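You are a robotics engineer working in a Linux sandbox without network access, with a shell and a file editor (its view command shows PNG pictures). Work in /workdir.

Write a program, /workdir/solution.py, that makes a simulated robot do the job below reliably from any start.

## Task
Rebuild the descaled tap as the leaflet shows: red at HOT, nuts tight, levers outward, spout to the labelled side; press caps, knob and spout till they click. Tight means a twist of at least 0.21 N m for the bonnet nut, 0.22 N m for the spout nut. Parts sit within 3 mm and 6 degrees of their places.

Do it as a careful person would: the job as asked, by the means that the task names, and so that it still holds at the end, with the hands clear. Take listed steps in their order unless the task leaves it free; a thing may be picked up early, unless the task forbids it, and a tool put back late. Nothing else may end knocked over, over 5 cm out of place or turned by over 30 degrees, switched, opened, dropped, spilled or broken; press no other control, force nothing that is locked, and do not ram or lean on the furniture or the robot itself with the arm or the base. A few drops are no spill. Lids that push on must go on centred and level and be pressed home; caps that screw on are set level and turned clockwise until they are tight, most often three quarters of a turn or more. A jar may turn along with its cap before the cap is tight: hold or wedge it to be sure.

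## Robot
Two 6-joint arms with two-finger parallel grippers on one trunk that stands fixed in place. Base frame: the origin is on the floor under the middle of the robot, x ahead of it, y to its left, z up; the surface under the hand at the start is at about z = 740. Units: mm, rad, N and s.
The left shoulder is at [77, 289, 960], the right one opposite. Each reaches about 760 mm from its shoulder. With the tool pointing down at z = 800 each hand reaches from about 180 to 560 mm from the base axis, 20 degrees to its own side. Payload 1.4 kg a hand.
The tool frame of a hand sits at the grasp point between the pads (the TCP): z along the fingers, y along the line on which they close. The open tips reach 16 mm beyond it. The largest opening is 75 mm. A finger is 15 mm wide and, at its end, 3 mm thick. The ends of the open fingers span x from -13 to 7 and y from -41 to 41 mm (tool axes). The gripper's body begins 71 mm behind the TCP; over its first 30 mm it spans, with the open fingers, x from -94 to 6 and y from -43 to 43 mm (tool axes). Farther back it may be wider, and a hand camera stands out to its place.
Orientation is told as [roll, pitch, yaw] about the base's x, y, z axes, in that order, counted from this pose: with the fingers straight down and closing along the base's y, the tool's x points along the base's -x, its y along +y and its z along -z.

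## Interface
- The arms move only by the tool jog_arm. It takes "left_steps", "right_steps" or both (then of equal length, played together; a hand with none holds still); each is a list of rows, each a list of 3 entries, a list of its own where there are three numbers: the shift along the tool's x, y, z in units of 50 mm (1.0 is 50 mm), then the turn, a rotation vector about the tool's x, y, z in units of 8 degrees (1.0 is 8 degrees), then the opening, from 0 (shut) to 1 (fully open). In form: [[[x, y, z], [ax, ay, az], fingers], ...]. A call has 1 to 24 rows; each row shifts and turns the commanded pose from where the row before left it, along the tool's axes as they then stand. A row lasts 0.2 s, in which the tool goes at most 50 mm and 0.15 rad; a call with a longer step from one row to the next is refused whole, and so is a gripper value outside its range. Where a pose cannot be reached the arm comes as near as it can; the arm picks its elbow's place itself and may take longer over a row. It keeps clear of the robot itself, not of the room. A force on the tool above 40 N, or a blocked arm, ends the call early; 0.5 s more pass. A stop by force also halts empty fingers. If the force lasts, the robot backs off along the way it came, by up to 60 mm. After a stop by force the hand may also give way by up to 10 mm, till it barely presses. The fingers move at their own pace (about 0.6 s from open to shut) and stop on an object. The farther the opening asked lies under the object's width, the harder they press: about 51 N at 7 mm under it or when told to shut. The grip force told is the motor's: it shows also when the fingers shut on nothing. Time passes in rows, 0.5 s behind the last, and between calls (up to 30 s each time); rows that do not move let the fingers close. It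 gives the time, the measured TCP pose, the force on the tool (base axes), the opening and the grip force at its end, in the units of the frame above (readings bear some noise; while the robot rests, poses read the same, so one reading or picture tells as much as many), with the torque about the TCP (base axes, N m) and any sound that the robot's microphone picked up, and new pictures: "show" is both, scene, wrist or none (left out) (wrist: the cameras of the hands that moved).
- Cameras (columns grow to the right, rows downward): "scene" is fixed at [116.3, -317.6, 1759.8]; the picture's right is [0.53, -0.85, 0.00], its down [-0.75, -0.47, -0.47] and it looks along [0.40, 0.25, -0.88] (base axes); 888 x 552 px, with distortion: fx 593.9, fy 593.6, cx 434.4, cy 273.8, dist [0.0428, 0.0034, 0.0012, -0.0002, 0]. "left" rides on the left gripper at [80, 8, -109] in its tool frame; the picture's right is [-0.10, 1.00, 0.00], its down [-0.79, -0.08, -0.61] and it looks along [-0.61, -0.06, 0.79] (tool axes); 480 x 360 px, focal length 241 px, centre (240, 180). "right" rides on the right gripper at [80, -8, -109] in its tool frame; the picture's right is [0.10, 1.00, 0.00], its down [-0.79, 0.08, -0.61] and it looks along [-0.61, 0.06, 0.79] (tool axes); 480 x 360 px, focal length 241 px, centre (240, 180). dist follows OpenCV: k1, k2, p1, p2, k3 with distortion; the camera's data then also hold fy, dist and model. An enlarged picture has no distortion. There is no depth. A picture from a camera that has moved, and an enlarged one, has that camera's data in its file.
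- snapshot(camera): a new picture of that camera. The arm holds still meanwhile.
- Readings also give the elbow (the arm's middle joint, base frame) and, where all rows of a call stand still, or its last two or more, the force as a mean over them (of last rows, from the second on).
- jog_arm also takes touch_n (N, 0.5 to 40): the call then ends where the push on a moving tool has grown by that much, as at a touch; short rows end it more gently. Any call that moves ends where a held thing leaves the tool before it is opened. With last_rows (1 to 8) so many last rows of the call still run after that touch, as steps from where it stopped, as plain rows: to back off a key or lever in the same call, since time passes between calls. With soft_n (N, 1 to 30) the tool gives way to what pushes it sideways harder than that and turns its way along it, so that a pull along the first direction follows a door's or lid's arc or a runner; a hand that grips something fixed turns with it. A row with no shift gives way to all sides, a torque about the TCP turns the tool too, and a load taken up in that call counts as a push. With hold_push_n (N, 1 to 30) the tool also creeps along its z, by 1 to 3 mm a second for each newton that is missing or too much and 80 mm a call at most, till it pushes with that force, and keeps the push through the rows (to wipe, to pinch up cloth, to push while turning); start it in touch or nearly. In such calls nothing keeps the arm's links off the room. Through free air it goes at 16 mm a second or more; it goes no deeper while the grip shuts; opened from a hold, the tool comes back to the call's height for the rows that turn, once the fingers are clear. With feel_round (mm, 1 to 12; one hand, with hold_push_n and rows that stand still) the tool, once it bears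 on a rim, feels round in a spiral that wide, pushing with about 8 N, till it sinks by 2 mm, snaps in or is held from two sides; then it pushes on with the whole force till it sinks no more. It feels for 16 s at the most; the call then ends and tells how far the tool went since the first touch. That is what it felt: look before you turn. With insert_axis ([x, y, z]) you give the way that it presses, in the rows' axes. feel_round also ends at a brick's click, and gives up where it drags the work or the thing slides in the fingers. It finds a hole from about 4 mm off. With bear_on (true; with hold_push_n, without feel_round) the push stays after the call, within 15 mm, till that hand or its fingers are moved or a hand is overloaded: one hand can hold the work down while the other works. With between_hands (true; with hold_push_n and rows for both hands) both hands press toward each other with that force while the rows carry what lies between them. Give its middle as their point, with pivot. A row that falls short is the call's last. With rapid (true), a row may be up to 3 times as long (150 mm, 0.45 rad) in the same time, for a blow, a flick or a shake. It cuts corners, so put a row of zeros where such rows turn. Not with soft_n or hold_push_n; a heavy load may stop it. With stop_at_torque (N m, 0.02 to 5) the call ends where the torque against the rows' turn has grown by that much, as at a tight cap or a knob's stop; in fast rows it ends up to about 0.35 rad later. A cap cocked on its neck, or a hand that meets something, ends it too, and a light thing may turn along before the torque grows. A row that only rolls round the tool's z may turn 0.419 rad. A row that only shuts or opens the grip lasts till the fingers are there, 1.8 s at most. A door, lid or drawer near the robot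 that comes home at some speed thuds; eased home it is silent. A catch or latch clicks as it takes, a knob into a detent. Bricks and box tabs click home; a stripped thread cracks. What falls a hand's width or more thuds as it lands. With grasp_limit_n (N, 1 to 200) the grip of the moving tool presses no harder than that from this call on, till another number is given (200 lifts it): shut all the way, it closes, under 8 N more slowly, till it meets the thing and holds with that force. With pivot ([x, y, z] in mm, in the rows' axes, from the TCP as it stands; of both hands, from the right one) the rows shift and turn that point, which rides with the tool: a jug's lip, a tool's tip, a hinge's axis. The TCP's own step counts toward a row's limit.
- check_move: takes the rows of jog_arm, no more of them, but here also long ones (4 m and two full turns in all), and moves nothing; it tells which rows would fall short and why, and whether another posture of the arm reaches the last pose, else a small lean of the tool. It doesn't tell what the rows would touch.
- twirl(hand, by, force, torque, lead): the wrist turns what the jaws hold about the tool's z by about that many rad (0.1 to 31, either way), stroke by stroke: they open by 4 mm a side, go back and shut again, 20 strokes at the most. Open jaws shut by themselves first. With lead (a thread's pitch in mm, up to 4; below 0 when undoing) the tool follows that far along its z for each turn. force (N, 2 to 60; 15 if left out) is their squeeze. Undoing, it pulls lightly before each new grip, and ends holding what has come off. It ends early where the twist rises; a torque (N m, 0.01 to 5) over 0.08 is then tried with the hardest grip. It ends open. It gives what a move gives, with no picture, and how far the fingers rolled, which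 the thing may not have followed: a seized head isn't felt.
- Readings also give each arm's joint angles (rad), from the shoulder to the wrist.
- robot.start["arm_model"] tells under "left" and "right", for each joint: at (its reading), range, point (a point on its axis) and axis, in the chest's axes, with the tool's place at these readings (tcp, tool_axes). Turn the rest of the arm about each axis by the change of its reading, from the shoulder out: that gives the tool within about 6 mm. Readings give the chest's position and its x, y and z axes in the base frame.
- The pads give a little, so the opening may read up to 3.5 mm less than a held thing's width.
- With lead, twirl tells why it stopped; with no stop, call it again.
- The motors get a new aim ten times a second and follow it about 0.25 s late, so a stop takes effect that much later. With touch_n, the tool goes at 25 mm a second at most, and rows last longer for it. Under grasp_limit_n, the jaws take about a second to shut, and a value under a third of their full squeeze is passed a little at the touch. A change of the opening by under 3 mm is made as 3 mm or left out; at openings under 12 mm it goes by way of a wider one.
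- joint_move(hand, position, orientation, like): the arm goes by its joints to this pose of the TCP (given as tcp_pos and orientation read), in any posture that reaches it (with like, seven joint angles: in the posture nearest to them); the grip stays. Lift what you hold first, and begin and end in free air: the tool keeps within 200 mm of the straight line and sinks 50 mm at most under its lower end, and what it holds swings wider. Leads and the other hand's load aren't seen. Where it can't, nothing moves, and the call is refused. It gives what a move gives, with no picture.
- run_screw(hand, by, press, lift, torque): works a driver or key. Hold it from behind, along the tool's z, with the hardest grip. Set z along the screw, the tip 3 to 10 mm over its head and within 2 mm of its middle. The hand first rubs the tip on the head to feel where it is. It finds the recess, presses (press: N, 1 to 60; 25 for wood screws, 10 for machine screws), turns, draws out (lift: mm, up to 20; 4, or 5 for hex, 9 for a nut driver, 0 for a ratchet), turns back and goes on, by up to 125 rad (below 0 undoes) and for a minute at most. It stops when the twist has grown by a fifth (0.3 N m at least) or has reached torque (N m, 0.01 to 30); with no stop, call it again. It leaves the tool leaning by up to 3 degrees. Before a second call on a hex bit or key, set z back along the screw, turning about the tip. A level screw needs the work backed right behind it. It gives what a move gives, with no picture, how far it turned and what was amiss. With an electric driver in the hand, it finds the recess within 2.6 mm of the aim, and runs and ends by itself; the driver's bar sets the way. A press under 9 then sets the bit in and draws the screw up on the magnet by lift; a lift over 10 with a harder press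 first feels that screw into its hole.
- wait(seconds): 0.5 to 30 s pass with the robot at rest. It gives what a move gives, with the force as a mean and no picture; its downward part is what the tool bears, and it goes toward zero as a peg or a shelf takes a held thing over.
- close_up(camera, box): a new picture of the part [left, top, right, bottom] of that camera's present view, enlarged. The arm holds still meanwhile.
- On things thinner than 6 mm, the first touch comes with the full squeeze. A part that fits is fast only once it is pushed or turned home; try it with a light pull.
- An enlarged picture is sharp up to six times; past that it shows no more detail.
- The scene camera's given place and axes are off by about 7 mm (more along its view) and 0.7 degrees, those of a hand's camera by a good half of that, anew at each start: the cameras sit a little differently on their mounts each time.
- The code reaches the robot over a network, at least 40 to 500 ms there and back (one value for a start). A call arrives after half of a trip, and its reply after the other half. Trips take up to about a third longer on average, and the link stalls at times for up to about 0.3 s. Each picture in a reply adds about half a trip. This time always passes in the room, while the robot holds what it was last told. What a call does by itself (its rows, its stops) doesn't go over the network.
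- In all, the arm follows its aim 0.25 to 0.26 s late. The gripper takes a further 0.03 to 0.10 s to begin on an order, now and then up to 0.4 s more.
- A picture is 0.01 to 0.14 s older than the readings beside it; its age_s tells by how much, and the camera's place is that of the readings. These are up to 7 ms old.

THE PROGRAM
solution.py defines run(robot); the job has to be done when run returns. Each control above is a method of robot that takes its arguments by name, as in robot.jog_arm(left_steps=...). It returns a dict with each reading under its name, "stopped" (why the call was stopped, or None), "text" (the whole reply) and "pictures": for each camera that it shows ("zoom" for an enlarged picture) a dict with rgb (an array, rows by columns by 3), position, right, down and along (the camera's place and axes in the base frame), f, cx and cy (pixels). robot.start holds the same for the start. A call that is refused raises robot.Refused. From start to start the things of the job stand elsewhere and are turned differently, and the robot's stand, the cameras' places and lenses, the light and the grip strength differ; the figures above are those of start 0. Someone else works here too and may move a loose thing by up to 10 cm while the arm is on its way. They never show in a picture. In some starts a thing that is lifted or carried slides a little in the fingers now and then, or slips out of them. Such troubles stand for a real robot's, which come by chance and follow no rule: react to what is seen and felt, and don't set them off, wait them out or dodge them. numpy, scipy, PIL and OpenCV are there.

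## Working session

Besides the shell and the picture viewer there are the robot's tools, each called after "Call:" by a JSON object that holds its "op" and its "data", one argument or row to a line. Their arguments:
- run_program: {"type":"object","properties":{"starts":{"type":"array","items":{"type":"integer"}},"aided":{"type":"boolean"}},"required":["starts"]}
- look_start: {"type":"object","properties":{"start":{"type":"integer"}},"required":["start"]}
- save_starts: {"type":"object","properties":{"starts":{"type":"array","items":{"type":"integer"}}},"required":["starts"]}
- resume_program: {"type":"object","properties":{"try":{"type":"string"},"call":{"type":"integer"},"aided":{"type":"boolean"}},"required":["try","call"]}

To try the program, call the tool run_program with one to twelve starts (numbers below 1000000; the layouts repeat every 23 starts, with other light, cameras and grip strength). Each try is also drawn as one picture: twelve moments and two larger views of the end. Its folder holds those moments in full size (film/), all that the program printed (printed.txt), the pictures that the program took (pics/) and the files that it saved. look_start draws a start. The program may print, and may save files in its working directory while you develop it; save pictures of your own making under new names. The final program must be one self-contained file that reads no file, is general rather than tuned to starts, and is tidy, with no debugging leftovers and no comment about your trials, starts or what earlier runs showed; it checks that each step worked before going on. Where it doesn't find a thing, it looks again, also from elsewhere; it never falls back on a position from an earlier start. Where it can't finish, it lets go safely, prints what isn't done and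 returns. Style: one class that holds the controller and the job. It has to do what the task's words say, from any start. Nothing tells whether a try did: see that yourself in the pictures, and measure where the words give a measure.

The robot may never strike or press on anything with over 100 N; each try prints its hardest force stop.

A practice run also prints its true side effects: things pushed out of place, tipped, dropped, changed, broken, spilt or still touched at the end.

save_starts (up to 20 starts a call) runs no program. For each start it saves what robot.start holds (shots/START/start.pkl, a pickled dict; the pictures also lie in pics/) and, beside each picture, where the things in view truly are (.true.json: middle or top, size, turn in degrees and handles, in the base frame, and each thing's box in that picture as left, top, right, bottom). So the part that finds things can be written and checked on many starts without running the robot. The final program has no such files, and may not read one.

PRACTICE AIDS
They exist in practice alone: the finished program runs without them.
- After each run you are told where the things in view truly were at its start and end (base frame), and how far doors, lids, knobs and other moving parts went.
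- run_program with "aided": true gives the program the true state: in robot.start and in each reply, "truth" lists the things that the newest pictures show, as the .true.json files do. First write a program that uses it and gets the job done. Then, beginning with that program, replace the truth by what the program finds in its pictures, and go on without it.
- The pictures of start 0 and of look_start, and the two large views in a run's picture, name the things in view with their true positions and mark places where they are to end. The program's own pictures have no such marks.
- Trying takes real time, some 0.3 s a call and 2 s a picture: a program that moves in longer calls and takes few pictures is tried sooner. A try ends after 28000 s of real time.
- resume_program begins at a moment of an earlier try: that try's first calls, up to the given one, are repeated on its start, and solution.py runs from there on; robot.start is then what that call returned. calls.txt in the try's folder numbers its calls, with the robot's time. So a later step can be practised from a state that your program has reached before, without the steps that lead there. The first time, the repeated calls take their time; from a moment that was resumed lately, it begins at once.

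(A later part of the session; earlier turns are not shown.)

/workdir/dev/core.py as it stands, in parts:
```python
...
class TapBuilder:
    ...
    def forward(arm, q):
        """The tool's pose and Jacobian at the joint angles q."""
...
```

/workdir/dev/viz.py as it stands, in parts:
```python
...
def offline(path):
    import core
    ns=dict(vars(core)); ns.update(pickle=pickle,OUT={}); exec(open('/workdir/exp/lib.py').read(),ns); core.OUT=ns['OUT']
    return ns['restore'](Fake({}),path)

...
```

```bash
cd /workdir && cat src/p_plan.py src/b_tap.py src/b_uparts.py
```

```text
    # -------------------------------------------------------------------------------------------------------- planning

    def bodies(self, without=None):
        """All that stands on the table."""
        fixtures = [body for body in (self.tap, self.rack) if body]
        return fixtures + [part for part in self.parts if part is not without and part.state not in ('lost', 'held')]

    def obstacles(self, without=None):
        return np.vstack([np.zeros(3)] + [skin(body) for body in self.bodies(without)])

    @staticmethod
    def gap(pose, obstacles, narrow, wide):
        """How near the hand at a pose comes to the obstacles or, with its camera or its body, to the table."""
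        near = obstacles[np.abs(obstacles[:, :2] - pose[:2, 3]).max(1) < 230]
        return min(gripper_gap(apply(inverse(pose), near), narrow, wide),
                   apply(pose, CAMERA_BODY)[2] - CAMERA_RADIUS - TABLE, apply(pose, HEEL)[:, 2].min() - TABLE)

    def raised(self, arm, pose, height):
        """The pose at a greater height; drawn toward the shoulder or leaning more, if the reach calls for that."""
        pose = shifted(pose, max(height - pose[2, 3], 0) * UP)
        inward = unit((arm.points[0] - pose[:3, 3]) * [1, 1, 0])
        for amount in range(30):
            for pull, lean in (8, 0), (0, 2 * DEG), (8, 2 * DEG):
                eased = motion(amount * np.r_[pull * inward, lean * np.cross(UP, inward)], pose[:3, 3]) @ pose
                if self.solve(arm, eased) is not None:
                    return eased
        raise Setback('a pose is out of reach')

    def clearance(self, arm):
        """A test of whether the hand, with what it holds, keeps well away from everything at a pose."""
        obstacles = self.obstacles()
        tree = cKDTree(obstacles)
        load = skin(placed(arm.held.solids, arm.held.grip))[::3] if arm.held else FINGERTIP[None]

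        def clear(pose):
            points = apply(pose, load)
            room = min(points[:, 2].min() - TABLE, tree.query(points, distance_upper_bound=50)[0].min())
            return room > TRAVEL_GAP and self.gap(pose, obstacles, 0, max(arm.width, arm.opening)) > TRAVEL_GAP

        return clear

    def travel(self, arm, goal):
        """Goes up, across and down to a pose, just high enough to clear everything."""
        start, clear, arm.post = self.tool(arm), self.clearance(arm), None
        for height in np.arange(min(start[2, 3], goal[2, 3]), max(start[2, 3], goal[2, 3]) + 330, 20):
            first = self.raised(arm, start, height)
            last = self.raised(arm, goal, max(height, goal[2, 3] + 30 * bool(arm.held)))
            rise = self.line(arm, start, first, 18, arm.q)
            over = self.solve(arm, last)
            across = np.linspace(rise[-1], over, int(np.abs(over - rise[-1]).max() / 0.06) + 2)
            if all(clear(self.tool(arm, q)) for q in across):
                break
        self.expect(self.follow(arm, [*rise, *across, *self.line(arm, last, goal, 18, over)]))

    def roads(self, arm, goal):
        """Level ways for the tool to a pose, as lists of poses that keep the held part just off the table.  Those that
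        pass over the least come first.  They stay between the table's front and the far one of their ends."""
        end, obstacles = self.solve(arm, self.raised(arm, goal, 0)), self.obstacles()[::3]
        poses = [self.tool(arm, q) for q in np.linspace(arm.q, end, int(np.abs(end - arm.q).max() / 0.025) + 2)]
        load = skin(placed(arm.held.solids, arm.held.grip))
        poses = [shifted(pose, (TABLE + TRAVEL_GAP + 5 - apply(pose, load)[:, 2].min()) * UP) for pose in poses]
        track = np.array([apply(pose, FINGERTIP) for pose in poses])
        bulge = np.outer(np.sin(np.linspace(0, np.pi, len(track))), np.cross(UP, track[-1] - track[0]))
        front, back, roads = min(track[:, 0].min(), self.tap.pose[0, 3] - 160), track[:, 0].max(), []
        for aside in np.linspace(-0.7, 0.7, 29)[:, None, None] * bulge:
            x, y, _ = (track + aside).T
            beneath = np.hypot(x[:, None] - obstacles[:, 0], y[:, None] - obstacles[:, 1]) < 48
            tops = np.where(beneath, obstacles[:, 2], 0).max(1)
            if not aside.any() or front <= x.min() and x.max() <= back:
                exposure = (np.maximum(tops[1:] - TABLE, 0) + TRAVEL_GAP) @ np.hypot(np.diff(x), np.diff(y))
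                roads.append((-exposure, [shifted(pose, by) for pose, by in zip(poses, aside)]))
        return [road for _, road in best_first(roads)]

    def carry(self, arm, goal):
        """Takes the held part to a pose of the tool slowly and low, round things rather than over them, so that it
        has not far to fall.  Where there is no such way, it goes over the top."""
        clear, arm.post = self.clearance(arm), None
        for road in self.roads(arm, goal)[:4]:
            rises = [next((z for z in range(0, 300, 6) if clear(shifted(pose, z * UP))), 300) for pose in road]
            heights = np.array([pose[2, 3] for pose in road]) + rises
            heights[[0, -1]] = np.maximum(heights[[0, -1]], [self.tool(arm)[2, 3], goal[2, 3] + 15])
            stations = np.arange(len(road))
            heights = (heights - 14 * np.abs(stations[:, None] - stations)).max(1)
            road = [shifted(pose, (height - pose[2, 3]) * UP) for pose, height in zip(road, heights)]
            try:
                path = self.lines(arm, [*road, goal], 22)
            except Setback:
                continue
            if all(clear(pose) for pose in road):
                OUT.setdefault('roads', []).append((self.robot.n, arm.held.name, np.array([apply(self.tool(arm, q), arm.held.grip[:3, 3]) for q in path])))  # DEV
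                return self.expect(self.follow(arm, path))
        print('    no low road')  # DEV
        self.travel(arm, goal)

    @staticmethod
    def expect(stopped):
        if stopped:
            raise Setback(f'the arm stopped: {stopped}')

    def park(self, arm):
        """Takes an arm out of the scene camera's view."""
        if arm.post != 'parked':
            self.travel(arm, frame([230, arm.side * 500, TABLE + 250], leaning(0, arm.side * 0.8)))
            arm.post = 'parked'

    def stand_by(self, arm):
        """Takes an arm to where it leaves room for the other one and watches the tap from the side."""
        if arm.post != 'watching':
            self.set_fingers(arm, 75)
            self.travel(arm, shifted(frame(self.tap.pose[:3, 3], leaning(30 * DEG, -arm.side * 55 * DEG)),
                                     [-165, arm.side * 235, 215]))
            arm.post = 'watching'

    def make_room(self, arm, point):
        """Gets the other arm out of the way of one that is to work at a point."""
        other = self.other(arm)
        if (point[1] - self.tap.pose[1, 3]) * other.side > 0:
            self.park(other)
        elif other.post != 'parked':
            self.stand_by(other)

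    @staticmethod
    def grip_pose(part, pose, tilt, yaw):
        """The tool's pose when it holds a part that stands at pose."""
        short = 6 * max(0.0, 1 - tilt / (45 * DEG)) * np.array([np.cos(yaw), np.sin(yaw), 0])
        return frame(apply(pose, part.kind.hold) - short, leaning(tilt, yaw)) @ frame(-FINGERTIP)

    def grips(self, part, pose, seated=False, strains=None):
        """The ways to hold a part at a pose, by the name of the grip: for each the cost, the arm and the tool's pose.
        A part can be carried from one pose to another with a grip of the same name."""
        point, obstacles = apply(pose, part.kind.hold), self.obstacles(part)
        aside = np.linalg.norm(obstacles[:, :2] - point[:2], axis=1)
        obstacles = obstacles[(aside > 27) | ((aside > 14) & (obstacles[:, 2] > point[2]))]
        screwed = seated and 'nut' in part.name
        bow = skin(placed(part.solids[2:], pose)) if part.name == 'spout' else np.zeros((1, 3))
        lifts = (0, 25, part.kind.gates[0] - part.kind.seat + 25 if seated else 50)
        found, strains = {}, {} if strains is None else strains
        for arm in [self.right] if screwed else self.arms:
            heading = bearing(point - arm.points[0])
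            if norm((point - arm.points[0])[:2]) > 720:
                continue
            if part.kind.period and not screwed:
                yaws = bearing(pose[:3, 0]) + part.kind.headings
            else:
                yaws = heading + np.arange(-75, 76, 15) * DEG
            for tilt in part.kind.tilts:
                for index, yaw in enumerate(yaws):
                    swing = wrap(yaw - heading - screwed * STROKE / 2)
                    if abs(swing) > 2:
                        continue
                    grip, place = self.grip_pose(part, pose, tilt, yaw), (arm.name, tilt, round(swing, 3))
                    if place not in strains:
                        poses = [shifted(grip, lift * UP) for lift in lifts] + [spin(-STROKE, point) @ grip] * screwed
                        strains[place] = self.strain(arm, poses, obstacles, part.kind, bow)
                        if strains[place] < np.inf and not seated and part.name not in RACKED:
                            strains[place] += self.blindness(arm, grip, obstacles)
                    cost = strains[place] + swing ** 2 + (tilt / (30 * DEG) - 0.5) ** 2
                    name = arm.name, round(tilt / DEG), index if part.kind.keyed else 0
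                    if cost < found.get(name, (np.inf,))[0]:
                        found[name] = cost, arm, grip
        return found

    @staticmethod
    def jaws(part, pose, grip):
        """What the fingers find of a part at a pose: its width, their opening for it, and the point between them."""
        length = part.solids[0].high[2]
        if abs(grip[:3, 1] @ pose[:3, 2]) > 0.7:
            return Record(width=length, opening=length + SPARE, hold=length / 2 * UP)
        return part.kind

    def turning_grips(self, part, pose):
        """The ways to hold a fallen part, at a pose, so that it can be carried or given a quarter turn.  Near the table
        the hand leans by 12 degrees less than a full quarter turn calls for; the part then drops into place.  Held by
        its ends, it can only be carried."""
        body, tipped, obstacles = placed(part.solids, pose), tipping(pose), self.obstacles(part)
        floor, heading = skin(body)[:, 2].min() + min(1.5, part.kind.width / 10), bearing(pose[:3, 2])
        if tipped % 180:
            ways = [(heading, tipped, 0), (heading + np.pi, -tipped, 0)]
            ways += [(heading + side * np.pi / 2, 0, side) for side in (1, -1) if part.name not in SOFT]
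        else:
            yaws = np.arange(30, 390, 60 if part.kind.period else 20) * DEG
            ways = [(bearing(pose[:3, 0]) + yaw, tipped, 0) for yaw in yaws]
        found = {}
        for arm, (yaw, pitch, ends), tilt in product(self.arms, ways, (-34, -10, 8, 26, 56)):
            rotation = leaning(min(tilt, 44) * DEG, yaw)
            jaws = self.jaws(part, pose, rotation)
            point = apply(pose, jaws.hold if ends else jaws.hold + 7 * UP)
            swing = wrap(yaw - bearing(point - arm.points[0]))
            if abs(swing) > 2 or norm((point - arm.points[0])[:2]) > 720:
                continue
            grip = frame(point, rotation) @ frame(-PAD)
            rise = floor - apply(grip, TIP_CORNERS)[:, 2].min()
            grip = shifted(grip, (rise if ends else max(rise, 0)) * UP)
            cost = self.strain(arm, [grip, shifted(grip, 40 * UP)], obstacles, jaws) + swing ** 2 / 2 + 4 * abs(ends)
            name = arm.name, (tilt + pitch) % 360, ends
            if cost < found.get(name, (np.inf,))[0]:
                found[name] = cost + self.blindness(arm, grip, obstacles), arm, grip
        return found

    @staticmethod
    def blindness(arm, grip, obstacles):
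        """What it costs that obstacles hide the fingertips' goal from the hand's camera on the way down to a grip."""
        offsets = obstacles - apply(grip, FINGERTIP)
        offsets = offsets[(np.abs(offsets).max(1) < 150) & (offsets[:, 2] > 0)]
        rays = unit((grip @ arm.mount)[:3, 3] - apply(grip, FINGERTIP) + np.outer([0, 40], UP))
        return 5 * sum((np.linalg.norm(np.cross(offsets, ray), axis=1) < 6).any() for ray in rays)

    def strain(self, arm, poses, obstacles, kind, carried=np.zeros((1, 3))):
        """How awkward it is for an arm to work at these poses.  Carried obstacles count at the first one only."""
        q, elbow, room = None, np.inf, np.inf
        for pose in poses:
            q = self.solve(arm, pose, q)
            if q is None:
                return np.inf
            elbow, room = min(elbow, q[2]), min(room, (np.minimum(q - arm.limits[:, 0], arm.limits[:, 1] - q)).min())
        gap = min(self.gap(poses[0], carried, kind.width, kind.opening),
                  *(self.gap(pose, obstacles, kind.width, kind.opening) for pose in poses))
        if gap < 1 or elbow < STRAIGHTEST_ELBOW + 0.08 or room < 0.15:
            return np.inf
        return (max(0.0, 12 - gap) / 4) ** 2 + (max(0.0, 0.95 - elbow) / 0.25) ** 2 + (max(0.0, 0.4 - room) / 0.2) ** 2

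    @staticmethod
    def best_carry(taking, onward):
        """The cheapest of the grips at a pose with which there is a way onward: its cost and its name."""
        costs = [(taking[name][0] + onward[name][0], name) for name in taking if name in onward]
        return min(costs, default=(np.inf, None))

    def free_spots(self, part):
        """Places where a part can be put down, the roomiest first: in front of the tap and, for a fallen one, also
        farther to the sides."""
        obstacles, chosen = self.obstacles(part), []
        tree = cKDTree(obstacles[obstacles[:, 2] < TABLE + 200, :2])
        for count, right, left in [(3, -90, 181), (6, -330, 361)][:1 + bool(tipping(part.pose))]:
            spots = self.tap.pose[:3, 3] + list(product(range(-150, -99, 15), range(right, left, 15), [0]))
            for spot in spots[np.argsort(0.05 * np.abs(spots[:, 1]) - np.minimum(tree.query(spots[:, :2])[0], 75))]:
                if len(chosen) < count and all(norm(spot - other) > 40 for other in chosen):
                    chosen.append(spot)
        return chosen, tree

    def stops(self, part):
        """The poses in which a part can be left on the table on its way, each with the grips that it allows."""
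        (spots, tree), fallen, stops = self.free_spots(part), tipping(part.pose), []
        yaws = () if part.name in RACKED else np.arange(0, part.kind.period or 0.1, 15 * DEG)
        for spot in spots:
            poses = [resting(spot, yaw) for yaw in yaws]
            if fallen:
                poses += [resting(spot, yaw * DEG, *min(FALLEN[part.name].items())) @ frame(-part.kind.hold / 2)
                          for yaw in range(0, 360, 30)]
            strains = {}
            for pose in poses:
                if tree.query(skin(placed(part.solids, pose))[:, :2])[0].min() > 15:
                    stops.append((pose, {**({} if tipping(pose) else self.grips(part, pose, strains=strains)),
                                         **(self.turning_grips(part, pose) if fallen else {})}))
        return stops

    def plan(self, part):
        """How to take a part to its seat or, if one grip cannot do that, to the first stop on its way there.
        Returns the tool's pose for taking it, and its route: the arm, the tool's pose at the end, and the stop or None.
        Grips that have been tried count as worse."""
        taking = self.turning_grips(part, part.pose) if tipping(part.pose) else self.grips(part, part.pose)
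        taking = {name: (cost + 3 * part.tried.count(name), arm, grip) for name, (cost, arm, grip) in taking.items()}
        onward = {name: (*grip, None) for name, grip in self.grips(part, part.seat, True).items()
                  if part.name in RACKED or name[1] < 56 or not tipping(part.pose)}
        if self.best_carry(taking, onward)[0] > RELAY_COST:
            for stop, grips in self.stops(part) * 3:
                rest = self.best_carry(grips, onward)[0] + RELAY_COST
                for name, (cost, arm, grip) in grips.items():
                    if cost + rest < onward.get(name, (np.inf,))[0]:
                        onward[name] = cost + rest, arm, grip, stop
        name = self.best_carry(taking, onward)[1]
        if name is None:
            return None, None
        part.tried.append(name)
        return taking[name][2], onward[name][1:]

# --------------------------------------------------------------------------------------------------------------- models
# The tap's frame stands on the table under the middle post, with -x toward the labels.

SIDE_POST = 76.0
GUIDE = 33.0


def tap_solids():
    solids = board(58, 130, 30.3, 2.5) + [block([-42, -95, 30], [42, 95, 49.5])]
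    for side in (1, -1):
        corners = [(-58.1, side * y, z) for y, z in ((56, 9.7), (96, 9.7), (96, 23.7), (56, 23.7), (56, 9.7))]
        solids += [block([0, 0, 0], [1, 1, 1], zip(corners, corners[1:])),
                   lathe([(0, 49), (4.2, 49), (4.2, 50), (0, 50)], frame([-32, side * 61, 0]), rims=[2]),
                   lathe([(0, 50), (12.8, 50), (12.8, 79.6), (12.6, 80), (9.9, 80), (8.7, 78.9), (8.7, 58), (0, 58)],
                         frame([0, side * SIDE_POST, 0]), rims=[3, 5])]
    return solids + [
        lathe([(0, 50), (12.8, 50), (12.8, 66), (8.8, 66), (8.8, 79.3), (8.3, 80), (6, 80), (5.05, 79), (5.05, 58),
               (0, 58)], rims=[2, 4, 7]),
        lathe([(0, 50), (6.75, 50), (6.75, 68), (4, 68), (3.15, 67.2), (3.15, 50)], frame([GUIDE, 0, 0]), rims=[2, 4])]


def rack_solids():
    return board(22, 110, 38, 1)


STUB, RISER, BOW, DROP, TUBE = 32.5, 86.3, 48, 22, 8.9


def spout_solids():
    """The riser is left without edges: the streaks that its chrome mirrors would be taken for them."""
    angles = np.linspace(0, np.pi, 11)
    bow = np.column_stack([BOW * (1 - np.cos(angles)), 0 * angles, STUB + RISER + BOW * np.sin(angles)])
    foot = lathe([(0, 0), (3.7, 0), (4.7, 1), (4.7, STUB), (12.5, STUB), (12.5, STUB + 5.8), (TUBE, STUB + 8.6),
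                  (TUBE, STUB + 14), (0, STUB + 14)], rims=[1, 2, 4, 5, 6])
    riser = rod((STUB + 13) * UP, bow[0], TUBE)
    riser.edges = lambda eye: np.zeros((0, 6))
    outlet = lathe([(0, -DROP), (10.1, -DROP), (10.1, 12 - DROP), (TUBE, 12 - DROP), (TUBE, 0), (0, 0)], frame(bow[-1]),
                   rims=[1, 2])
    return [foot, riser, outlet] + [rod(a, b, TUBE) for a, b in zip(bow, bow[1:])]


SHAPES = {
    'ring': [lathe([(14.3, 0), (24, 0), (24.45, 0.45), (24.45, 6.9), (23.5, 8), (14.3, 8), (13.55, 7.1), (13.55, 0.8)],
                   rims=[2, 3, 4, 5, 6, 7])],
    'washer': [lathe([(3.5, 0), (7.8, 0), (8.25, 0.45), (8.25, 9.55), (7.8, 10), (4.3, 10), (3.5, 9.2)], rims=[2, 3, 6],
                     bends=[4])],
    'seal': [lathe([(9.9, 0), (12, 0), (12.45, 0.45), (12.45, 9.55), (12, 10), (9.9, 10), (9.2, 9.3), (9.2, 0.7)],
                   rims=[2, 3, 6, 7], bends=[4])],
    'cartridge': [lathe([(0, 0), (6.5, 0), (7.5, 1), (7.5, 14), (11.45, 14), (11.45, 18), (7.5, 18), (7.5, 33),
                         (6.5, 34), (3.9, 34), (3.9, 53), (2.9, 54), (0, 54)],
                        rims=[2, 4, 5, 6, 7, 9, 10, 11], bends=[8])],
    'bonnet nut': [lathe([(13.2, 0), (16, 0), (16, 14), (7.83, 14), (7.83, 10), (13.2, 10)], sides=6,
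                         rims=[0, 1, 2, 3])],
    'spout nut': [lathe([(13.2, 0), (17.9, 0), (17.9, 28), (13.2, 40), (6.8, 40), (5.55, 38.5), (5.55, 30), (13.2, 22)],
                        rims=[0, 1, 3, 4, 5])],
    'bell': [lathe([(21, 0), (23.45, 0), (23.45, 25), (22.3, 30), (19, 36.5), (13.5, 42), (7.95, 42), (7.95, 39),
                    (21, 27)], rims=[0, 1, 5, 6], bends=[2, 3, 4])],
    'lever': [lathe([(4.2, 0), (12, 0), (12.5, 0.5), (12.5, 12.5), (12, 13), (5.1, 13), (4.2, 12.1)],
                    rims=[2, 3, 5, 6]),
              lathe([(0, 12), (3.8, 12), (6.2, 56), (5.4, 62), (2.3, 65.3), (0, 65.3)],
                    frame([0, 0, 7], turn([0, np.pi / 2, 0])), rims=[4], bends=[2, 3])],
    'cap': [lathe([(4.9, 0), (8.95, 0), (8.95, 7.2), (8.05, 10.25), (4.5, 11.6), (0, 12), (0, 7), (4.1, 7), (4.1, 0.8)],
                  rims=[0, 1, 2, 3, 8], bends=[4])],
    'rod': [lathe([(0, 0), (2, 0), (2.95, 1), (2.95, 89), (2, 90), (0, 90)], rims=[2, 3, 4])],
    'knob': [lathe([(3.7, 0), (8, 0), (8, 7.75), (8, 13.6), (6.95, 15.6), (5.25, 17.3), (0, 18), (0, 7), (3, 7),
                    (3, 0.7)], rims=[0, 1, 2], bends=[3, 4, 5])],
    'spout': spout_solids(),
}
```

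```bash
cd /workdir && cat dev/se.py dev/se2.py dev/go.sh exp/lib.py exp/full.py dev/mk.sh && python3 dev/se.py 057 | tail -40
```

```text
import pickle,numpy as np,glob,sys,re
np.set_printoptions(precision=1,suppress=True,linewidth=200)
for r in sorted(glob.glob('/workdir/runs/'+sys.argv[1]+'*')):
    P=pickle.load(open(r+'/log.pkl','rb')); T=open(r+'/trace.txt').read(); L={e['n']:e for e in P['log']}
    ck={t:int(n) for t,n in re.findall(r'== checkpoint (\d+) call (\d+)',T)}; s=''
    for k in 8,9,10:
        if str(k) not in ck: continue
        E=np.array([e[7][:3] for e in P['out']['ends'] if ck[str(k-1)]<e[0]<ck[str(k)] and e[1]=='right' and e[2] is None and abs(e[5][5])>0.008 and abs(e[5][1])<0.003])
        if len(E): s+=' | n%d med %s z %.0f..%.0f xy %.0f'%(len(E),np.median(E,0),E[:,2].min(),E[:,2].max(),np.abs(E[:,:2]).max())
    print(r[-3:],s)
import pickle,numpy as np,sys
np.set_printoptions(precision=1,suppress=True,linewidth=200)
P=pickle.load(open('/workdir/runs/%s/log.pkl'%sys.argv[1],'rb')); lo,hi=int(sys.argv[2]),int(sys.argv[3]); E={e[0]:e for e in P['out']['ends']}
for e in P['log'][lo:hi]:
    r=e['reply']
    if e['name']!='jog_arm' or 'right_steps' not in e['args']: continue
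    x=E.get(e['n']); s=''
    if x: s='err %s lead %s trav %s'%((x[3]-x[4])*1000,(x[6]-x[4])*1000,x[5][:4]*1000)
    print(e['n'],len(e['args']['right_steps']),np.array(r['right_tcp_pos']),r['right_width'],'fz',r['right_contact_force'][2],'T' if 'stop_at_torque' in e['args'] else '',s)
#!/bin/bash
# go.sh RUN TAG FIRST LAST
cd /workdir
cat > exp/m.py <<X
def main(spy):
    b=restore(spy,'/workdir/runs/$1/ck_$2.pkl')
    for i in range($3,$4):
        fit_simple(b,STEPS[i]); save(b,str(i))
X
dev/mk.sh exp/lib.py exp/e4.py exp/m.py && grep "== checkpoint $2 " runs/$1/printed.txt
def slim(v): return Record(**{k:x for k,x in vars(v).items() if k not in('image','maps','rgb')})
_look=TapBuilder.look
def _counted(self,*a):
    v=_look(self,*a); v.pic=OUT['pics']=OUT.get('pics',-1)+1; v.n=self.robot.n; return v
TapBuilder.look=_counted
NOTES=[]
def _note(self,tag,views,bodies,others,share):
    for v in views:
        k=len(NOTES); e=outline(v,bodies,others)
        NOTES.append(dict(k=k,tag=tag,n=self.robot.n,name=getattr(bodies[-1],'name','tap'),share=share,view=slim(v),edges=e[:,:3].astype('f'),poses=[(getattr(x,'name','tap'),x.pose.copy()) for x in bodies],
            arms=[(self.tool(a),a.width) for a in self.arms]))
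TapBuilder.note=_note; OUT['notes']=NOTES
def save(b,tag):
    st=dict(n=b.robot.n,arms=[{k:v for k,v in vars(a).items() if k!='held'} for a in b.arms],held=[None if a.held is None else [p is a.held for p in b.parts].index(True) for a in b.arms],
      parts=[{**{k:v for k,v in vars(p).items() if k not in('solids','kind')},'route':p.route and (p.route[0].name,*p.route[1:])} for p in b.parts],tap=b.tap.pose,rack=b.rack and b.rack.pose,
      rest={k:v for k,v in vars(b).items() if k not in('robot','arms','left','right','parts','tap','rack','carry') and not callable(v)},start={k:v for k,v in b.robot.start.items()})
    pickle.dump(st,open('ck_%s.pkl'%tag,'wb')); print('== checkpoint',tag,'call',b.robot.n,'t',b.robot.last['t'])
def restore(spy,path):
    st=pickle.load(open(path,'rb')); now=spy.start; spy.n=st.get('n',0); spy.start=st['start']; b=TapBuilder(spy); vars(b).update(st['rest']); b.tap=Record(name='tap',pose=st['tap'],solids=tap_solids()); b.rack=Record(name='rack',pose=st['rack'],solids=rack_solids())
    b.parts=[Record(**{'on_post':p['state']=='fitted','jammed':False,'route':None,'tried':[],'sag':0.0,'width':KINDS[p['name']].width,**p},solids=SHAPES[p['name']],kind=KINDS[p['name']]) for p in st['parts']]
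    for p in b.parts:
        if p.route: p.route=(getattr(b,p.route[0]),*p.route[1:])
        if p.seat is not None:
            p.seat=p.seat.copy(); p.seat[2,3]=TABLE+p.kind.seat
            if p.state=='fitted' and p.name not in ('lever','rod','knob','spout'): p.pose=p.seat
    for a,d,h in zip(b.arms,st['arms'],st['held']): vars(a).update(d); a.held=None if h is None else b.parts[h]
    if 'left_tcp_pos' in now:
        for a in b.arms: b.read(a,now)
    return b
def snap(b,a,p,t,span=70):
    at=apply(p.seat,b.extent(p)[0]) if p.name not in SOFT else p.seat[:3,3]*[1,1,0]+[0,0,TABLE+76]
    for e in (a,b.other(a)): OUT.setdefault('v',[]).append((p.name+' '+t,slim(b.look(e,at,span))))
def main(spy):
    TapBuilder(spy).run()
#!/bin/bash
# usage: mk.sh experiment.py   (no argument: final program)
cd /workdir
cat src/*.py > dev/core.py
if [ -n "$1" ]; then cat dev/core.py dev/harness.py "$@" > solution.py; else grep -v '# DEV$' dev/core.py > solution.py; fi
python3 -m py_compile solution.py
100  | n17 med [ 0.4 -1.8 -3.2] z -8..4 xy 3 | n17 med [-3.1  0.5  0.8] z -1..2 xy 4
101  | n17 med [-0.5 -0.5  0.9] z -0..5 xy 3 | n17 med [-3.2  3.2 -3.6] z -6..-2 xy 5
102  | n17 med [-3.8 -2.  -1.3] z -3..-0 xy 5 | n17 med [-0.9 -1.7  4. ] z 2..6 xy 4 | n18 med [-0.2 -0.7  6.1] z 0..7 xy 3
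103  | n17 med [-1.5  3.7  3.2] z -1..6 xy 4 | n17 med [ 0.9 -2.8  0.1] z -1..4 xy 5 | n17 med [-4.4  4.3  3.5] z 2..8 xy 7
t92  | n17 med [ 2.6  1.7 -0.8] z -4..1 xy 5 | n17 med [ 0.5 -1.1  0.1] z -1..1 xy 2 | n18 med [-3.2  2.7  3.2] z 1..6 xy 7
t93  | n17 med [1.  0.2 5.1] z 2..9 xy 4 | n18 med [ 2.4 -1.2  3. ] z 1..6 xy 4
t94  | n17 med [2.7 3.5 3.8] z 3..5 xy 7 | n17 med [-0.6 -0.3  3. ] z 2..5 xy 2 | n17 med [-0.1 -0.7  1.8] z -1..9 xy 5
t95  | n17 med [ 3.3 -2.5  7.3] z 5..10 xy 5 | n18 med [1.4 1.4 5.1] z 2..10 xy 4
t96  | n17 med [ 1.  -1.9  0.2] z -1..2 xy 4 | n18 med [ 0.4 -1.2  0.3] z -0..2 xy 2
t97  | n17 med [-0.8 -3.4  3. ] z 1..5 xy 5 | n17 med [0.1 9.5 2.1] z 0..3 xy 11
t98  | n17 med [3.6 0.2 1.5] z -2..5 xy 6 | n54 med [ -4.2  -1.2 -12. ] z -13..4 xy 16
t99  | n17 med [1.5 0.4 1. ] z -0..3 xy 3 | n17 med [-1.7 -2.4 -1.8] z -6..3 xy 5
```

```bash
cd /workdir && cat dev/lags.py dev/harness.py; sed -n 1,60p dev/viz.py; ls dev exp runs
```

```text
import pickle,glob,sys,numpy as np
np.set_printoptions(precision=0,suppress=True,linewidth=200)
for r in sorted(glob.glob('/workdir/runs/'+sys.argv[1]+'*')):
    s=''
    for t in 'cal','1','2','3','7','10','14','18':
        try: a=pickle.load(open(r+'/ck_%s.pkl'%t,'rb'))['arms'][1]
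        except FileNotFoundError: continue
        s+=' |%3d%4d %3d%4d'%(*a['lag'][:,1]*1000,*a['lag'][:,2]*1000)
    print(r[-3:],s)

import pickle, time, traceback, os
np.set_printoptions(precision=2,suppress=True,linewidth=200)
class Spy:
    def __init__(s,robot): s.r=robot; s.start=robot.start; s.Refused=robot.Refused; s.log=[]; s.n=0; s.tag=None; s.last=robot.start
    def __getattr__(s,name):
        def f(**k):
            if s.last['t']>CAP: raise TimeoutError('cap')
            r=getattr(s.r,name)(**k); s.n+=1
            if 'left_tcp_pos' in r: s.last=r
            ex=[l for l in r.get('text','').split('\n') if l and not l.startswith(('left_','right_','chest','t:')) and 'joints allow' not in l and l!='taken' and 'stops so far' not in l and 'stopped in row' not in l and 'of its own' not in l and 'pics/' not in l and 'picture' not in l.lower()]
            if ex or r.get('stopped'): print('   [%d]'%s.n,name,r.get('stopped') or '',ex)
            s.log.append(dict(n=s.n,name=name,args=k,tag=s.tag,reply={a:b for a,b in r.items() if a!='pictures'}))
            return r
        return f
OUT={}; CAP=4800
def run(robot):
    import sys,re as _re
    spy=Spy(robot); t0=time.time(); so=sys.stdout; sys.stdout=open('trace.txt','w',buffering=1)
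    try: main(spy)
    except Exception: traceback.print_exc(file=sys.stdout)
    finally:
        sys.stdout.close(); sys.stdout=so; last=None; out=[]
        for l in open('trace.txt'):
            if l[0] not in ' #=' or l.startswith('  File'):
                l=l.strip()[:90]
                if l!=last: out.append(l)
                last=l
        print(' | '.join(out)[-600:])
        pickle.dump(dict(start={k:v for k,v in robot.start.items()},log=spy.log,out=OUT),open('log.pkl','wb')); print('calls',spy.n,'sim t',spy.last['t'],'real',round(time.time()-t0),'cpu',round(time.process_time()))
import sys; sys.path.insert(0,'/workdir/dev')
from core import *
from common import mosaic, plots, load_pic
import pickle, time, glob, json
np.set_printoptions(precision=2,suppress=True,linewidth=200)
class Fake:
    def __init__(s,start): s.start=start
def bright(rgb): 
    g=np.median(rgb); return np.clip(255*(rgb/255.)**(np.log(.5)/np.log(max(g,20)/255)),0,255).astype(np.uint8)
def over(view,edges=(),k=1,cols=((0,255,0),(255,0,255),(255,255,0)),text='',crop=None,flip=False):
    im=cv2.resize(bright(view.rgb),None,fx=k,fy=k,interpolation=cv2.INTER_CUBIC)
    for e,c in zip(edges,cols*9):
        for u in project(view,e[:,:3]):
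            x,y=((u+.5)*k-.5).round().astype(int)
            if 0<x<im.shape[1] and 0<y<im.shape[0]: im[y-1:y+1,x-1:x+1]=c
    if crop is not None:
        u=((project(view,crop[0])+.5)*k).astype(int); h=crop[1]; im=np.pad(im,((h,h),(h,h),(0,0))); u=np.clip(u,0,[im.shape[1]-2*h,im.shape[0]-2*h]); im=im[u[1]:u[1]+2*h,u[0]:u[0]+2*h].copy()
    if flip: im=im[::-1,::-1].copy()
    cv2.putText(im,text,(4,14),0,.5,(255,255,255),1,cv2.LINE_AA); return im
def offline(path):
    import core
    ns=dict(vars(core)); ns.update(pickle=pickle,OUT={}); exec(open('/workdir/exp/lib.py').read(),ns); core.OUT=ns['OUT']
    return ns['restore'](Fake({}),path)

def pic_files(run):
    return sorted((f for f in glob.glob(run+'/pics/*.png') if not f.split('/')[-1].startswith('000_')),key=lambda f:int(f.split('/')[-1].split('_')[0]))
def attach(run,v,files={}):
    if not hasattr(v,'rgb'):
        if run not in files: files[run]=pic_files(run)
        v.rgb=load_pic(files[run][v.pic])['rgb']
    return v
def full(run,v):
    attach(run,v); w=TapBuilder.make_view(dict(rgb=v.rgb,f=v.f,cx=v.centre[0]+.5,cy=v.centre[1]+.5),v.pose); w.grain=v.grain; return w
dev:
V.pkl
V2.pkl
ba.py
base0.py
base1.py
bow.py
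cands.pkl
common.py
core.py
d1.py
d2.py
d3.py
ds.py
ds2.py
ed.py
f1.py
f2.py
f3.py
fl.py
g.pkl
g1.py
g2.py
g3.py
g4.py
go.sh
harness.py
k1.py
k2.py
k3.py
kin.py
kn.py
lags.py
lg.py
mc.py
mk.sh
moved.py
n1.py
nv.py
p1.py
pl.py
pl1.py
pu.py
r1.py
r2.py
r3.py
rd.py
reach.py
rg.py
rg2.py
rg3.py
sb.py
scenecams.pkl
se.py
se2.py
sf.py
sf2.py
sf3.py
sf4.py
shape.py
slips.py
sp.py
sp2.py
sp3.py
sq.py
sum.py
t1.py
t2.py
t3.py
t4.py
t5.py
t6.py
t7.py
tl.py
tr.sh
tt.py
v1.py
ver.py
viz.py
vv.py
wb.py

exp:
drop.py
e1.py
e2.py
e3.py
e4.py
e5.py
full.py
inj.py
lib.py
m.py
seal.py

runs:
051_start0
051_start1
051_start3
051_start4
051_start8
051_start9
056_start69
056_start70
056_start71
056_start72
056_start73
056_start74
056_start75
056_start76
056_start77
056_start78
056_start79
056_start80
057_start100
057_start101
057_start102
057_start103
057_start92
057_start93
057_start94
057_start95
057_start96
057_start97
057_start98
057_start99
058_start73
059_start115
059_start116
059_start117
059_start118
059_start119
059_start120
059_start121
059_start122
059_start123
059_start124
059_start125
059_start126
```

```bash
cd /workdir && cat > dev/tq.py <<'E'
from viz import *
import sys
np.set_printoptions(precision=1,suppress=True,linewidth=200)
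for run in sys.argv[1:]:
    b=offline('/workdir/runs/%s/ck_cal.pkl'%run); P=pickle.load(open('/workdir/runs/%s/log.pkl'%run,'rb')); L={e['n']:e['reply'] for e in P['log']}
    for name in 'left','right':
        arm=getattr(b,name); R=[]
        for n,an,held,q,goal,trav,aim,err in P['out']['ends']:
            if an!=name or held=='spout': continue
            r=L[n]; J=b.forward(arm,q)[1]; J=J.copy(); J[:3]/=1000
            tau=J.T@np.r_[r[name+'_contact_force'],r[name+'_wrist_torque']]
            R.append(np.r_[tau,(aim-q)*1000,trav*1000,q])
        R=np.array(R); print(run,name,len(R))
        for j in range(6):
            tau,lead,tr=R[:,j],R[:,6+j],R[:,12+j]
            A=np.c_[lead,np.ones(len(R))]; c=np.linalg.lstsq(A,tau,rcond=None)[0]; res=tau-A@c
            up,dn=tr>3,tr<-3
            print('  j%d slope %.4f off %.2f (lead at zero %.1f) res %.2f = %.1f mrad | up tau %.2f+-%.2f lead %.1f+-%.1f | dn tau %.2f+-%.2f lead %.1f+-%.1f'%(j,c[0],c[1],-c[1]/c[0],res.std(),res.std()/abs(c[0]),np.median(tau[up]),tau[up].std(),np.median(lead[up]),lead[up].std(),np.median(tau[dn]),tau[dn].std(),np.median(lead[dn]),lead[dn].std()))
E
python3 dev/tq.py 059_start123 059_start117 059_start120
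```

```text
059_start123 left 92
  j0 slope -0.0063 off -0.02 (lead at zero -2.9) res 0.23 = 37.0 mrad | up tau nan+-nan lead nan+-nan | dn tau nan+-nan lead nan+-nan
  j1 slope -0.0070 off 0.06 (lead at zero 8.0) res 0.44 = 63.4 mrad | up tau nan+-nan lead nan+-nan | dn tau nan+-nan lead nan+-nan
  j2 slope -0.0029 off 0.11 (lead at zero 36.3) res 0.59 = 201.3 mrad | up tau -0.65+-0.00 lead 15.7+-0.0 | dn tau nan+-nan lead nan+-nan
  j3 slope -0.0006 off 0.04 (lead at zero 55.9) res 0.46 = 725.2 mrad | up tau nan+-nan lead nan+-nan | dn tau 0.01+-0.00 lead -17.8+-0.0
  j4 slope 0.0019 off 0.01 (lead at zero -5.2) res 0.10 = 53.5 mrad | up tau nan+-nan lead nan+-nan | dn tau nan+-nan lead nan+-nan
  j5 slope -0.0028 off -0.00 (lead at zero -1.3) res 0.05 = 16.5 mrad | up tau nan+-nan lead nan+-nan | dn tau nan+-nan lead nan+-nan
059_start123 right 144
  j0 slope -0.0077 off 0.00 (lead at zero 0.1) res 0.21 = 27.2 mrad | up tau nan+-nan lead nan+-nan | dn tau nan+-nan lead nan+-nan
  j1 slope -0.0128 off 0.01 (lead at zero 1.1) res 0.42 = 33.1 mrad | up tau -0.57+-0.36 lead 22.5+-5.6 | dn tau 0.76+-0.17 lead -30.4+-4.3
  j2 slope -0.0071 off 0.04 (lead at zero 5.3) res 0.54 = 75.5 mrad | up tau -0.41+-0.24 lead 11.9+-7.4 | dn tau 0.66+-0.41 lead -24.1+-7.7
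  j3 slope 0.0060 off 0.05 (lead at zero -7.5) res 0.42 = 69.5 mrad | up tau 0.06+-0.51 lead 25.5+-5.5 | dn tau -0.01+-0.26 lead -26.0+-6.0
  j4 slope -0.0005 off -0.01 (lead at zero -22.9) res 0.09 = 206.0 mrad | up tau nan+-nan lead nan+-nan | dn tau nan+-nan lead nan+-nan
  j5 slope -0.0011 off 0.00 (lead at zero 1.6) res 0.04 = 39.0 mrad | up tau nan+-nan lead nan+-nan | dn tau nan+-nan lead nan+-nan
059_start117 left 72
  j0 slope -0.0042 off 0.04 (lead at zero 10.4) res 0.22 = 51.6 mrad | up tau 0.40+-0.25 lead 4.0+-0.9 | dn tau 0.27+-0.00 lead -7.1+-0.0
  j1 slope -0.0216 off -0.01 (lead at zero -0.3) res 0.36 = 16.7 mrad | up tau -0.73+-0.43 lead 24.7+-2.9 | dn tau 1.16+-0.39 lead -42.2+-3.2
  j2 slope -0.0236 off -0.01 (lead at zero -0.4) res 0.50 = 21.2 mrad | up tau -0.58+-0.25 lead 18.7+-8.8 | dn tau 0.92+-0.21 lead -20.7+-8.1
  j3 slope 0.0021 off 0.00 (lead at zero -0.7) res 0.35 = 168.2 mrad | up tau 0.36+-0.19 lead 23.4+-4.6 | dn tau -0.13+-0.31 lead -27.9+-7.0
  j4 slope -0.0076 off -0.02 (lead at zero -3.2) res 0.10 = 12.8 mrad | up tau -0.43+-0.17 lead 17.8+-2.1 | dn tau 0.17+-0.00 lead -13.1+-0.0
  j5 slope -0.0002 off 0.01 (lead at zero 54.1) res 0.05 = 196.2 mrad | up tau 0.18+-0.03 lead 6.1+-0.6 | dn tau nan+-nan lead nan+-nan
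059_start117 right 263
  j0 slope -0.0300 off -0.00 (lead at zero -0.0) res 0.26 = 8.8 mrad | up tau nan+-nan lead nan+-nan | dn tau 0.20+-0.00 lead -5.2+-0.0
  j1 slope -0.0110 off 0.13 (lead at zero 12.0) res 0.68 = 61.5 mrad | up tau -0.52+-0.52 lead 26.2+-4.4 | dn tau 1.06+-0.28 lead -39.1+-7.2
  j2 slope -0.0337 off 0.10 (lead at zero 2.9) res 0.61 = 18.1 mrad | up tau -0.46+-0.43 lead 14.3+-8.2 | dn tau 0.91+-0.55 lead -25.1+-10.3
  j3 slope 0.0153 off 0.22 (lead at zero -14.6) res 0.52 = 33.8 mrad | up tau 0.31+-0.56 lead 24.4+-8.0 | dn tau -0.07+-0.43 lead -26.1+-6.3
  j4 slope 0.0011 off 0.00 (lead at zero -2.0) res 0.11 = 99.1 mrad | up tau 0.23+-0.03 lead 15.5+-3.0 | dn tau -0.05+-0.14 lead -17.4+-4.8
  j5 slope -0.0045 off 0.00 (lead at zero 0.9) res 0.05 = 11.0 mrad | up tau nan+-nan lead nan+-nan | dn tau 0.11+-0.04 lead -17.7+-5.0
059_start120 left 79
  j0 slope -0.0158 off 0.03 (lead at zero 1.7) res 0.26 = 16.3 mrad | up tau 0.37+-0.38 lead 6.9+-0.3 | dn tau 0.01+-0.00 lead -8.2+-0.0
  j1 slope -0.0246 off 0.02 (lead at zero 0.7) res 0.36 = 14.9 mrad | up tau -0.76+-0.43 lead 26.8+-3.4 | dn tau 1.25+-0.43 lead -40.1+-5.1
  j2 slope -0.0319 off -0.00 (lead at zero -0.1) res 0.40 = 12.6 mrad | up tau -0.64+-0.27 lead 18.2+-4.4 | dn tau 0.78+-0.24 lead -22.2+-4.6
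  j3 slope 0.0056 off 0.03 (lead at zero -5.9) res 0.33 = 60.1 mrad | up tau 0.32+-0.14 lead 17.8+-4.4 | dn tau -0.21+-0.29 lead -22.6+-4.7
  j4 slope -0.0018 off -0.03 (lead at zero -14.1) res 0.12 = 68.6 mrad | up tau -0.49+-0.06 lead 17.8+-0.1 | dn tau 0.25+-0.00 lead -14.9+-0.0
  j5 slope -0.0010 off 0.01 (lead at zero 5.0) res 0.05 = 48.2 mrad | up tau 0.15+-0.04 lead 13.9+-0.2 | dn tau nan+-nan lead nan+-nan
059_start120 right 228
  j0 slope -0.0194 off -0.03 (lead at zero -1.3) res 0.29 = 14.8 mrad | up tau nan+-nan lead nan+-nan | dn tau nan+-nan lead nan+-nan
  j1 slope -0.0119 off 0.18 (lead at zero 14.8) res 0.64 = 54.0 mrad | up tau -0.54+-0.58 lead 25.8+-3.6 | dn tau 1.03+-0.31 lead -42.9+-6.3
  j2 slope -0.0332 off 0.15 (lead at zero 4.5) res 0.54 = 16.3 mrad | up tau -0.54+-0.37 lead 17.7+-7.5 | dn tau 0.98+-0.46 lead -24.1+-7.3
  j3 slope 0.0151 off 0.25 (lead at zero -16.6) res 0.50 = 33.1 mrad | up tau 0.29+-0.50 lead 27.2+-7.4 | dn tau -0.09+-0.50 lead -27.1+-5.7
  j4 slope 0.0003 off 0.00 (lead at zero -5.0) res 0.12 = 442.3 mrad | up tau 0.07+-0.03 lead 14.0+-0.1 | dn tau -0.02+-0.15 lead -16.6+-6.3
  j5 slope -0.0044 off 0.00 (lead at zero 1.0) res 0.05 = 10.9 mrad | up tau -0.04+-0.09 lead 13.1+-1.4 | dn tau 0.11+-0.04 lead -18.4+-3.9
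numpy/_core/fromnumeric.py:3860: RuntimeWarning: Mean of empty slice.
  return _methods._mean(a, axis=axis, dtype=dtype,
numpy/_core/_methods.py:144: RuntimeWarning: invalid value encountered in scalar divide
  ret = ret.dtype.type(ret / rcount)
numpy/_core/_methods.py:222: RuntimeWarning: Degrees of freedom <= 0 for slice
  ret = _var(a, axis=axis, dtype=dtype, out=out, ddof=ddof,
numpy/_core/_methods.py:180: RuntimeWarning: invalid value encountered in divide
  arrmean = um.true_divide(arrmean, div, out=arrmean,
numpy/_core/_methods.py:214: RuntimeWarning: invalid value encountered in scalar divide
  ret = ret.dtype.type(ret / rcount)
```

```bash
cd /workdir && python3 dev/lags.py 059; python3 dev/lags.py 057; grep -n "== checkpoint" runs/059_start123/trace.txt | head -20; awk '/== checkpoint 2 /,/== checkpoint f282/' runs/059_start123/trace.txt | cut -c1-200
```

```text
115  | 30 -37  12 -25 | 23 -32  12 -26 | 22 -31  11 -26 | 27 -31  13 -30 | 27 -34  18 -26 | 26 -37  21 -23 | 25 -33  10 -27 | 24 -32  14 -18
116  | 30 -37  12 -25 | 26 -35  12 -25 | 24 -34  13 -26 | 31 -40  20 -21 | 31 -39  16 -25 | 31 -35  28 -13 | 24 -35  21 -27 | 28 -41  10 -28
117  | 30 -37  12 -25 | 24 -31  11 -25 | 23 -39  11 -17 | 26 -38  14 -24 | 23 -41  19 -15 | 27 -40  22 -16 | 24 -35  16 -16 | 29 -42  15 -22
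118  | 30 -37  12 -25 | 23 -35  12 -21 | 21 -32  15 -27 | 26 -34  21 -22 | 26 -41  15 -19 | 31 -42  18 -15 | 25 -44   7 -12 | 30 -41   8 -31
119  | 30 -37  12 -25 | 25 -34  12 -23 | 29 -36  10 -24 | 38 -32   2 -27 | 31 -38  13 -18 | 26 -40  15 -22 | 29 -39  10 -14 | 30 -38  11 -29
120  | 30 -37  12 -25 | 26 -33  12 -25 | 24 -40  14 -19 | 22 -41  21 -30 | 28 -42  19 -24 | 28 -46  20 -20 | 23 -42  21 -24 | 26 -41  15 -21
121  | 30 -37  12 -25 | 27 -33   8 -29 | 24 -38   9 -19 | 30 -39  16 -22 | 28 -38  14 -23 | 25 -42  17 -19 | 25 -41   6 -28 | 27 -36   8 -18
122  | 30 -37  12 -25 | 28 -31  12 -22 | 27 -35   9 -25 | 34 -32  13 -26 | 31 -35  14 -24 | 25 -47  20  -7 | 28 -36   8 -24 | 28 -36   9 -38
123  | 30 -37  12 -25 | 24 -33  13 -26 | 20 -33  11 -26
124  | 30 -37  12 -25 | 19 -37  10 -21 | 25 -39  13 -16 | 26 -40  11 -33 | 28 -35  20 -24 | 19 -35 -19 -53 | 28 -38   1 -22 | 25 -36   7 -24
125  | 30 -37  12 -25 | 29 -30  12 -25 | 26 -35  15 -20 | 29 -38  26 -29 | 31 -39  18 -30 | 28 -37  17 -31 | 26 -36  14 -25 | 26 -35   6 -34
126  | 30 -37  12 -25 | 24 -33  12 -21 | 26 -35  10 -20 | 26 -35  10 -20 | 27 -37  11 -17 | 26 -39   0 -25 | 25 -43  19 -19 | 24 -38  16 -28
100  | 30 -37  12 -25 | 24 -32   9 -26 | 28 -34   9 -24 | 29 -35   8 -24 | 26 -36   9 -20 | 24 -41   7 -15 | 22 -36   9 -15 | 24 -36  13 -13
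101  | 30 -37  12 -25 | 22 -35  14 -28 | 25 -37  13 -25 | 22 -42  -4 -33 | 27 -42  16 -18 | 47 -38  23 -25 | 29 -40   6 -15 | 28 -37   7 -30
102  | 30 -37  12 -25 | 25 -33  12 -24 | 24 -31  14 -27 | 27 -32   4 -46 | 28 -35  11 -28 | 22 -36  14 -21 | 28 -31  20 -29 | 23 -36  14 -20
103  | 30 -37  12 -25 | 24 -35  16 -25 | 24 -33  17 -29 | 24 -33  17 -29 | 26 -38  14 -19 | 26 -36  15 -27 | 28 -41  19 -20 | 26 -36  12 -27
t92  | 30 -37  12 -25 | 24 -30  11 -24 | 21 -36   9 -23 | 27 -36  20 -20 | 29 -33  15 -26 | 16 -36  -1 -23 | 23 -32   1 -28 | 23 -32  11 -21
t93  | 30 -37  12 -25 | 25 -35  12 -24 | 26 -37  13 -21 | 29 -40  26 -23 | 27 -35  15 -27 | 29 -40  11 -42 | 27 -38   2 -29 | 28 -43  11 -28
t94  | 30 -37  12 -25 | 27 -33   7 -23 | 25 -34  10 -25 | 25 -34  15 -32 | 29 -37  13 -23 | 25 -41   8 -19 | 26 -38   0 -38 | 26 -41  19 -27
t95  | 30 -37  12 -25 | 27 -35  12 -23 | 23 -36  12 -21 | 27 -34   4 -34 | 30 -36  18 -26 | 32 -41  12 -35 | 31 -34  13 -19 | 28 -36   6 -25
t96  | 30 -37  12 -25 | 22 -38  12 -20 | 26 -35   9 -21 | 26 -39   8 -18 | 33 -38  13 -23 | 36 -43  13 -14 | 28 -40   5 -25 | 29 -40  14 -19
t97  | 30 -37  12 -25 | 20 -36  12 -24 | 24 -38  10 -25 | 27 -39  15 -36 | 27 -43  20 -20 | 27 -40  15 -27 | 25 -33  15 -25 | 29 -36  16 -38
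t98  | 30 -37  12 -25 | 25 -31   9 -28 | 21 -36   7 -25 | 31 -37  14 -34 | 28 -36  14 -27 | 29 -43   6  -4 | 28 -38   0 -27 | 23 -41  15 -17
t99  | 30 -37  12 -25 | 23 -35  12 -23 | 26 -34  10 -24 | 29 -37   6 -34 | 25 -37  10 -28 | 28 -35  16 -18 | 29 -37   5 -19 | 31 -43  13 -20
38:== checkpoint cal call 101 t 298.7
57:== checkpoint h135 call 135 t 359.7
59:== checkpoint 0 call 137 t 359.7
81:== checkpoint h187 call 187 t 443.1
83:== checkpoint 1 call 189 t 443.1
104:== checkpoint h226 call 226 t 502.0
106:== checkpoint 2 call 228 t 502.0
125:== checkpoint h275 call 275 t 585.6
129:== checkpoint f282 call 282 t 599.2
== checkpoint 2 call 228 t 502.0
## seal right  tipped 0 ('right', 14, 0) yaw 43 22 call 228
    take 1 [411.08  23.7  740.05] [-0.91  3.25 41.28  0.58 -0.53  0.13]
    take 0.35 [410.86  23.26 740.34] [-0.75  1.85 16.05  0.35 -0.32 -0.04]
    take 0.07 [410.66  23.44 740.4 ] [-2.81 -0.92  2.63 -0.47  0.49  0.45]
    settled [-0.72  1.1   0.34 -0.45 -0.31  0.41]
   [240] jog_arm stopped in row 3 (right hand): the held thing left the tool; the commanded pose is now the measured one []
    width 15.4 5.2
    held cam [ 0.39  1.44 -0.46] grip change [ 0.75  0.29  1.13 -0.77 -0.56  0.  ] [0.99]
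    line_up 80 h 12.6 [ 2.04 -2.42 -8.56  1.06  0.28 -0.03]
    held cam [ 0.65  0.19 -1.24] grip change [ 0.03  0.02 -0.04  0.03  0.02 -0.  ] [0.99]
    line_up 80 h 4.7 [-0.06  1.36 -0.    1.21  0.43  0.2 ]
    held cam [ 0.11  1.26 -1.64] grip change [-0.08 -0.03  0.09  0.05  0.06 -0.  ] [0.99]
    line_up 80 h 5.0 [ 0.7  -0.35 -0.    0.45  0.51  0.02]
    held cam [ 0.17  1.19 -1.47] grip change [ 0.03  0.02 -0.03  0.02  0.   -0.  ] [0.98]
    line_up 80 h 5.2 [ 0.26  0.32 -0.    0.72  0.47  0.1 ]
      dip lead 27 left 1.0 [-5.3 -2.  -0.7]
    held cam [ 0.71  1.27 -0.56] grip change [ 0.15  0.05 -0.13 -0.19 -0.11 -0.  ] [0.99]
    gate 80 at 0.3 [ 0.43 -0.13  0.   -1.17  0.54  0.  ]
== checkpoint h275 call 275 t 585.6
    placed [ 0.43 -0.13 14.26 -1.17  0.54 22.21] [0.24 0.48 0.31 0.26 0.44 0.38 0.33 0.34 0.41 0.39 0.46 0.45 0.4  0.45 0.46 0.53 0.48 0.39 0.36 0.36 0.41 0.48 0.  ]
    placed [ 0.43 -0.13 14.26 -1.17  0.54 22.21] [0.2  0.44 0.32 0.32 0.32 0.41 0.31 0.39 0.4  0.48 0.38 0.43 0.4  0.48 0.48 0.41 0.62 0.48 0.42 0.25 0.3  0.33 0.  ]
seal: it is not on its post
== checkpoint f282 call 282 t 599.2
```

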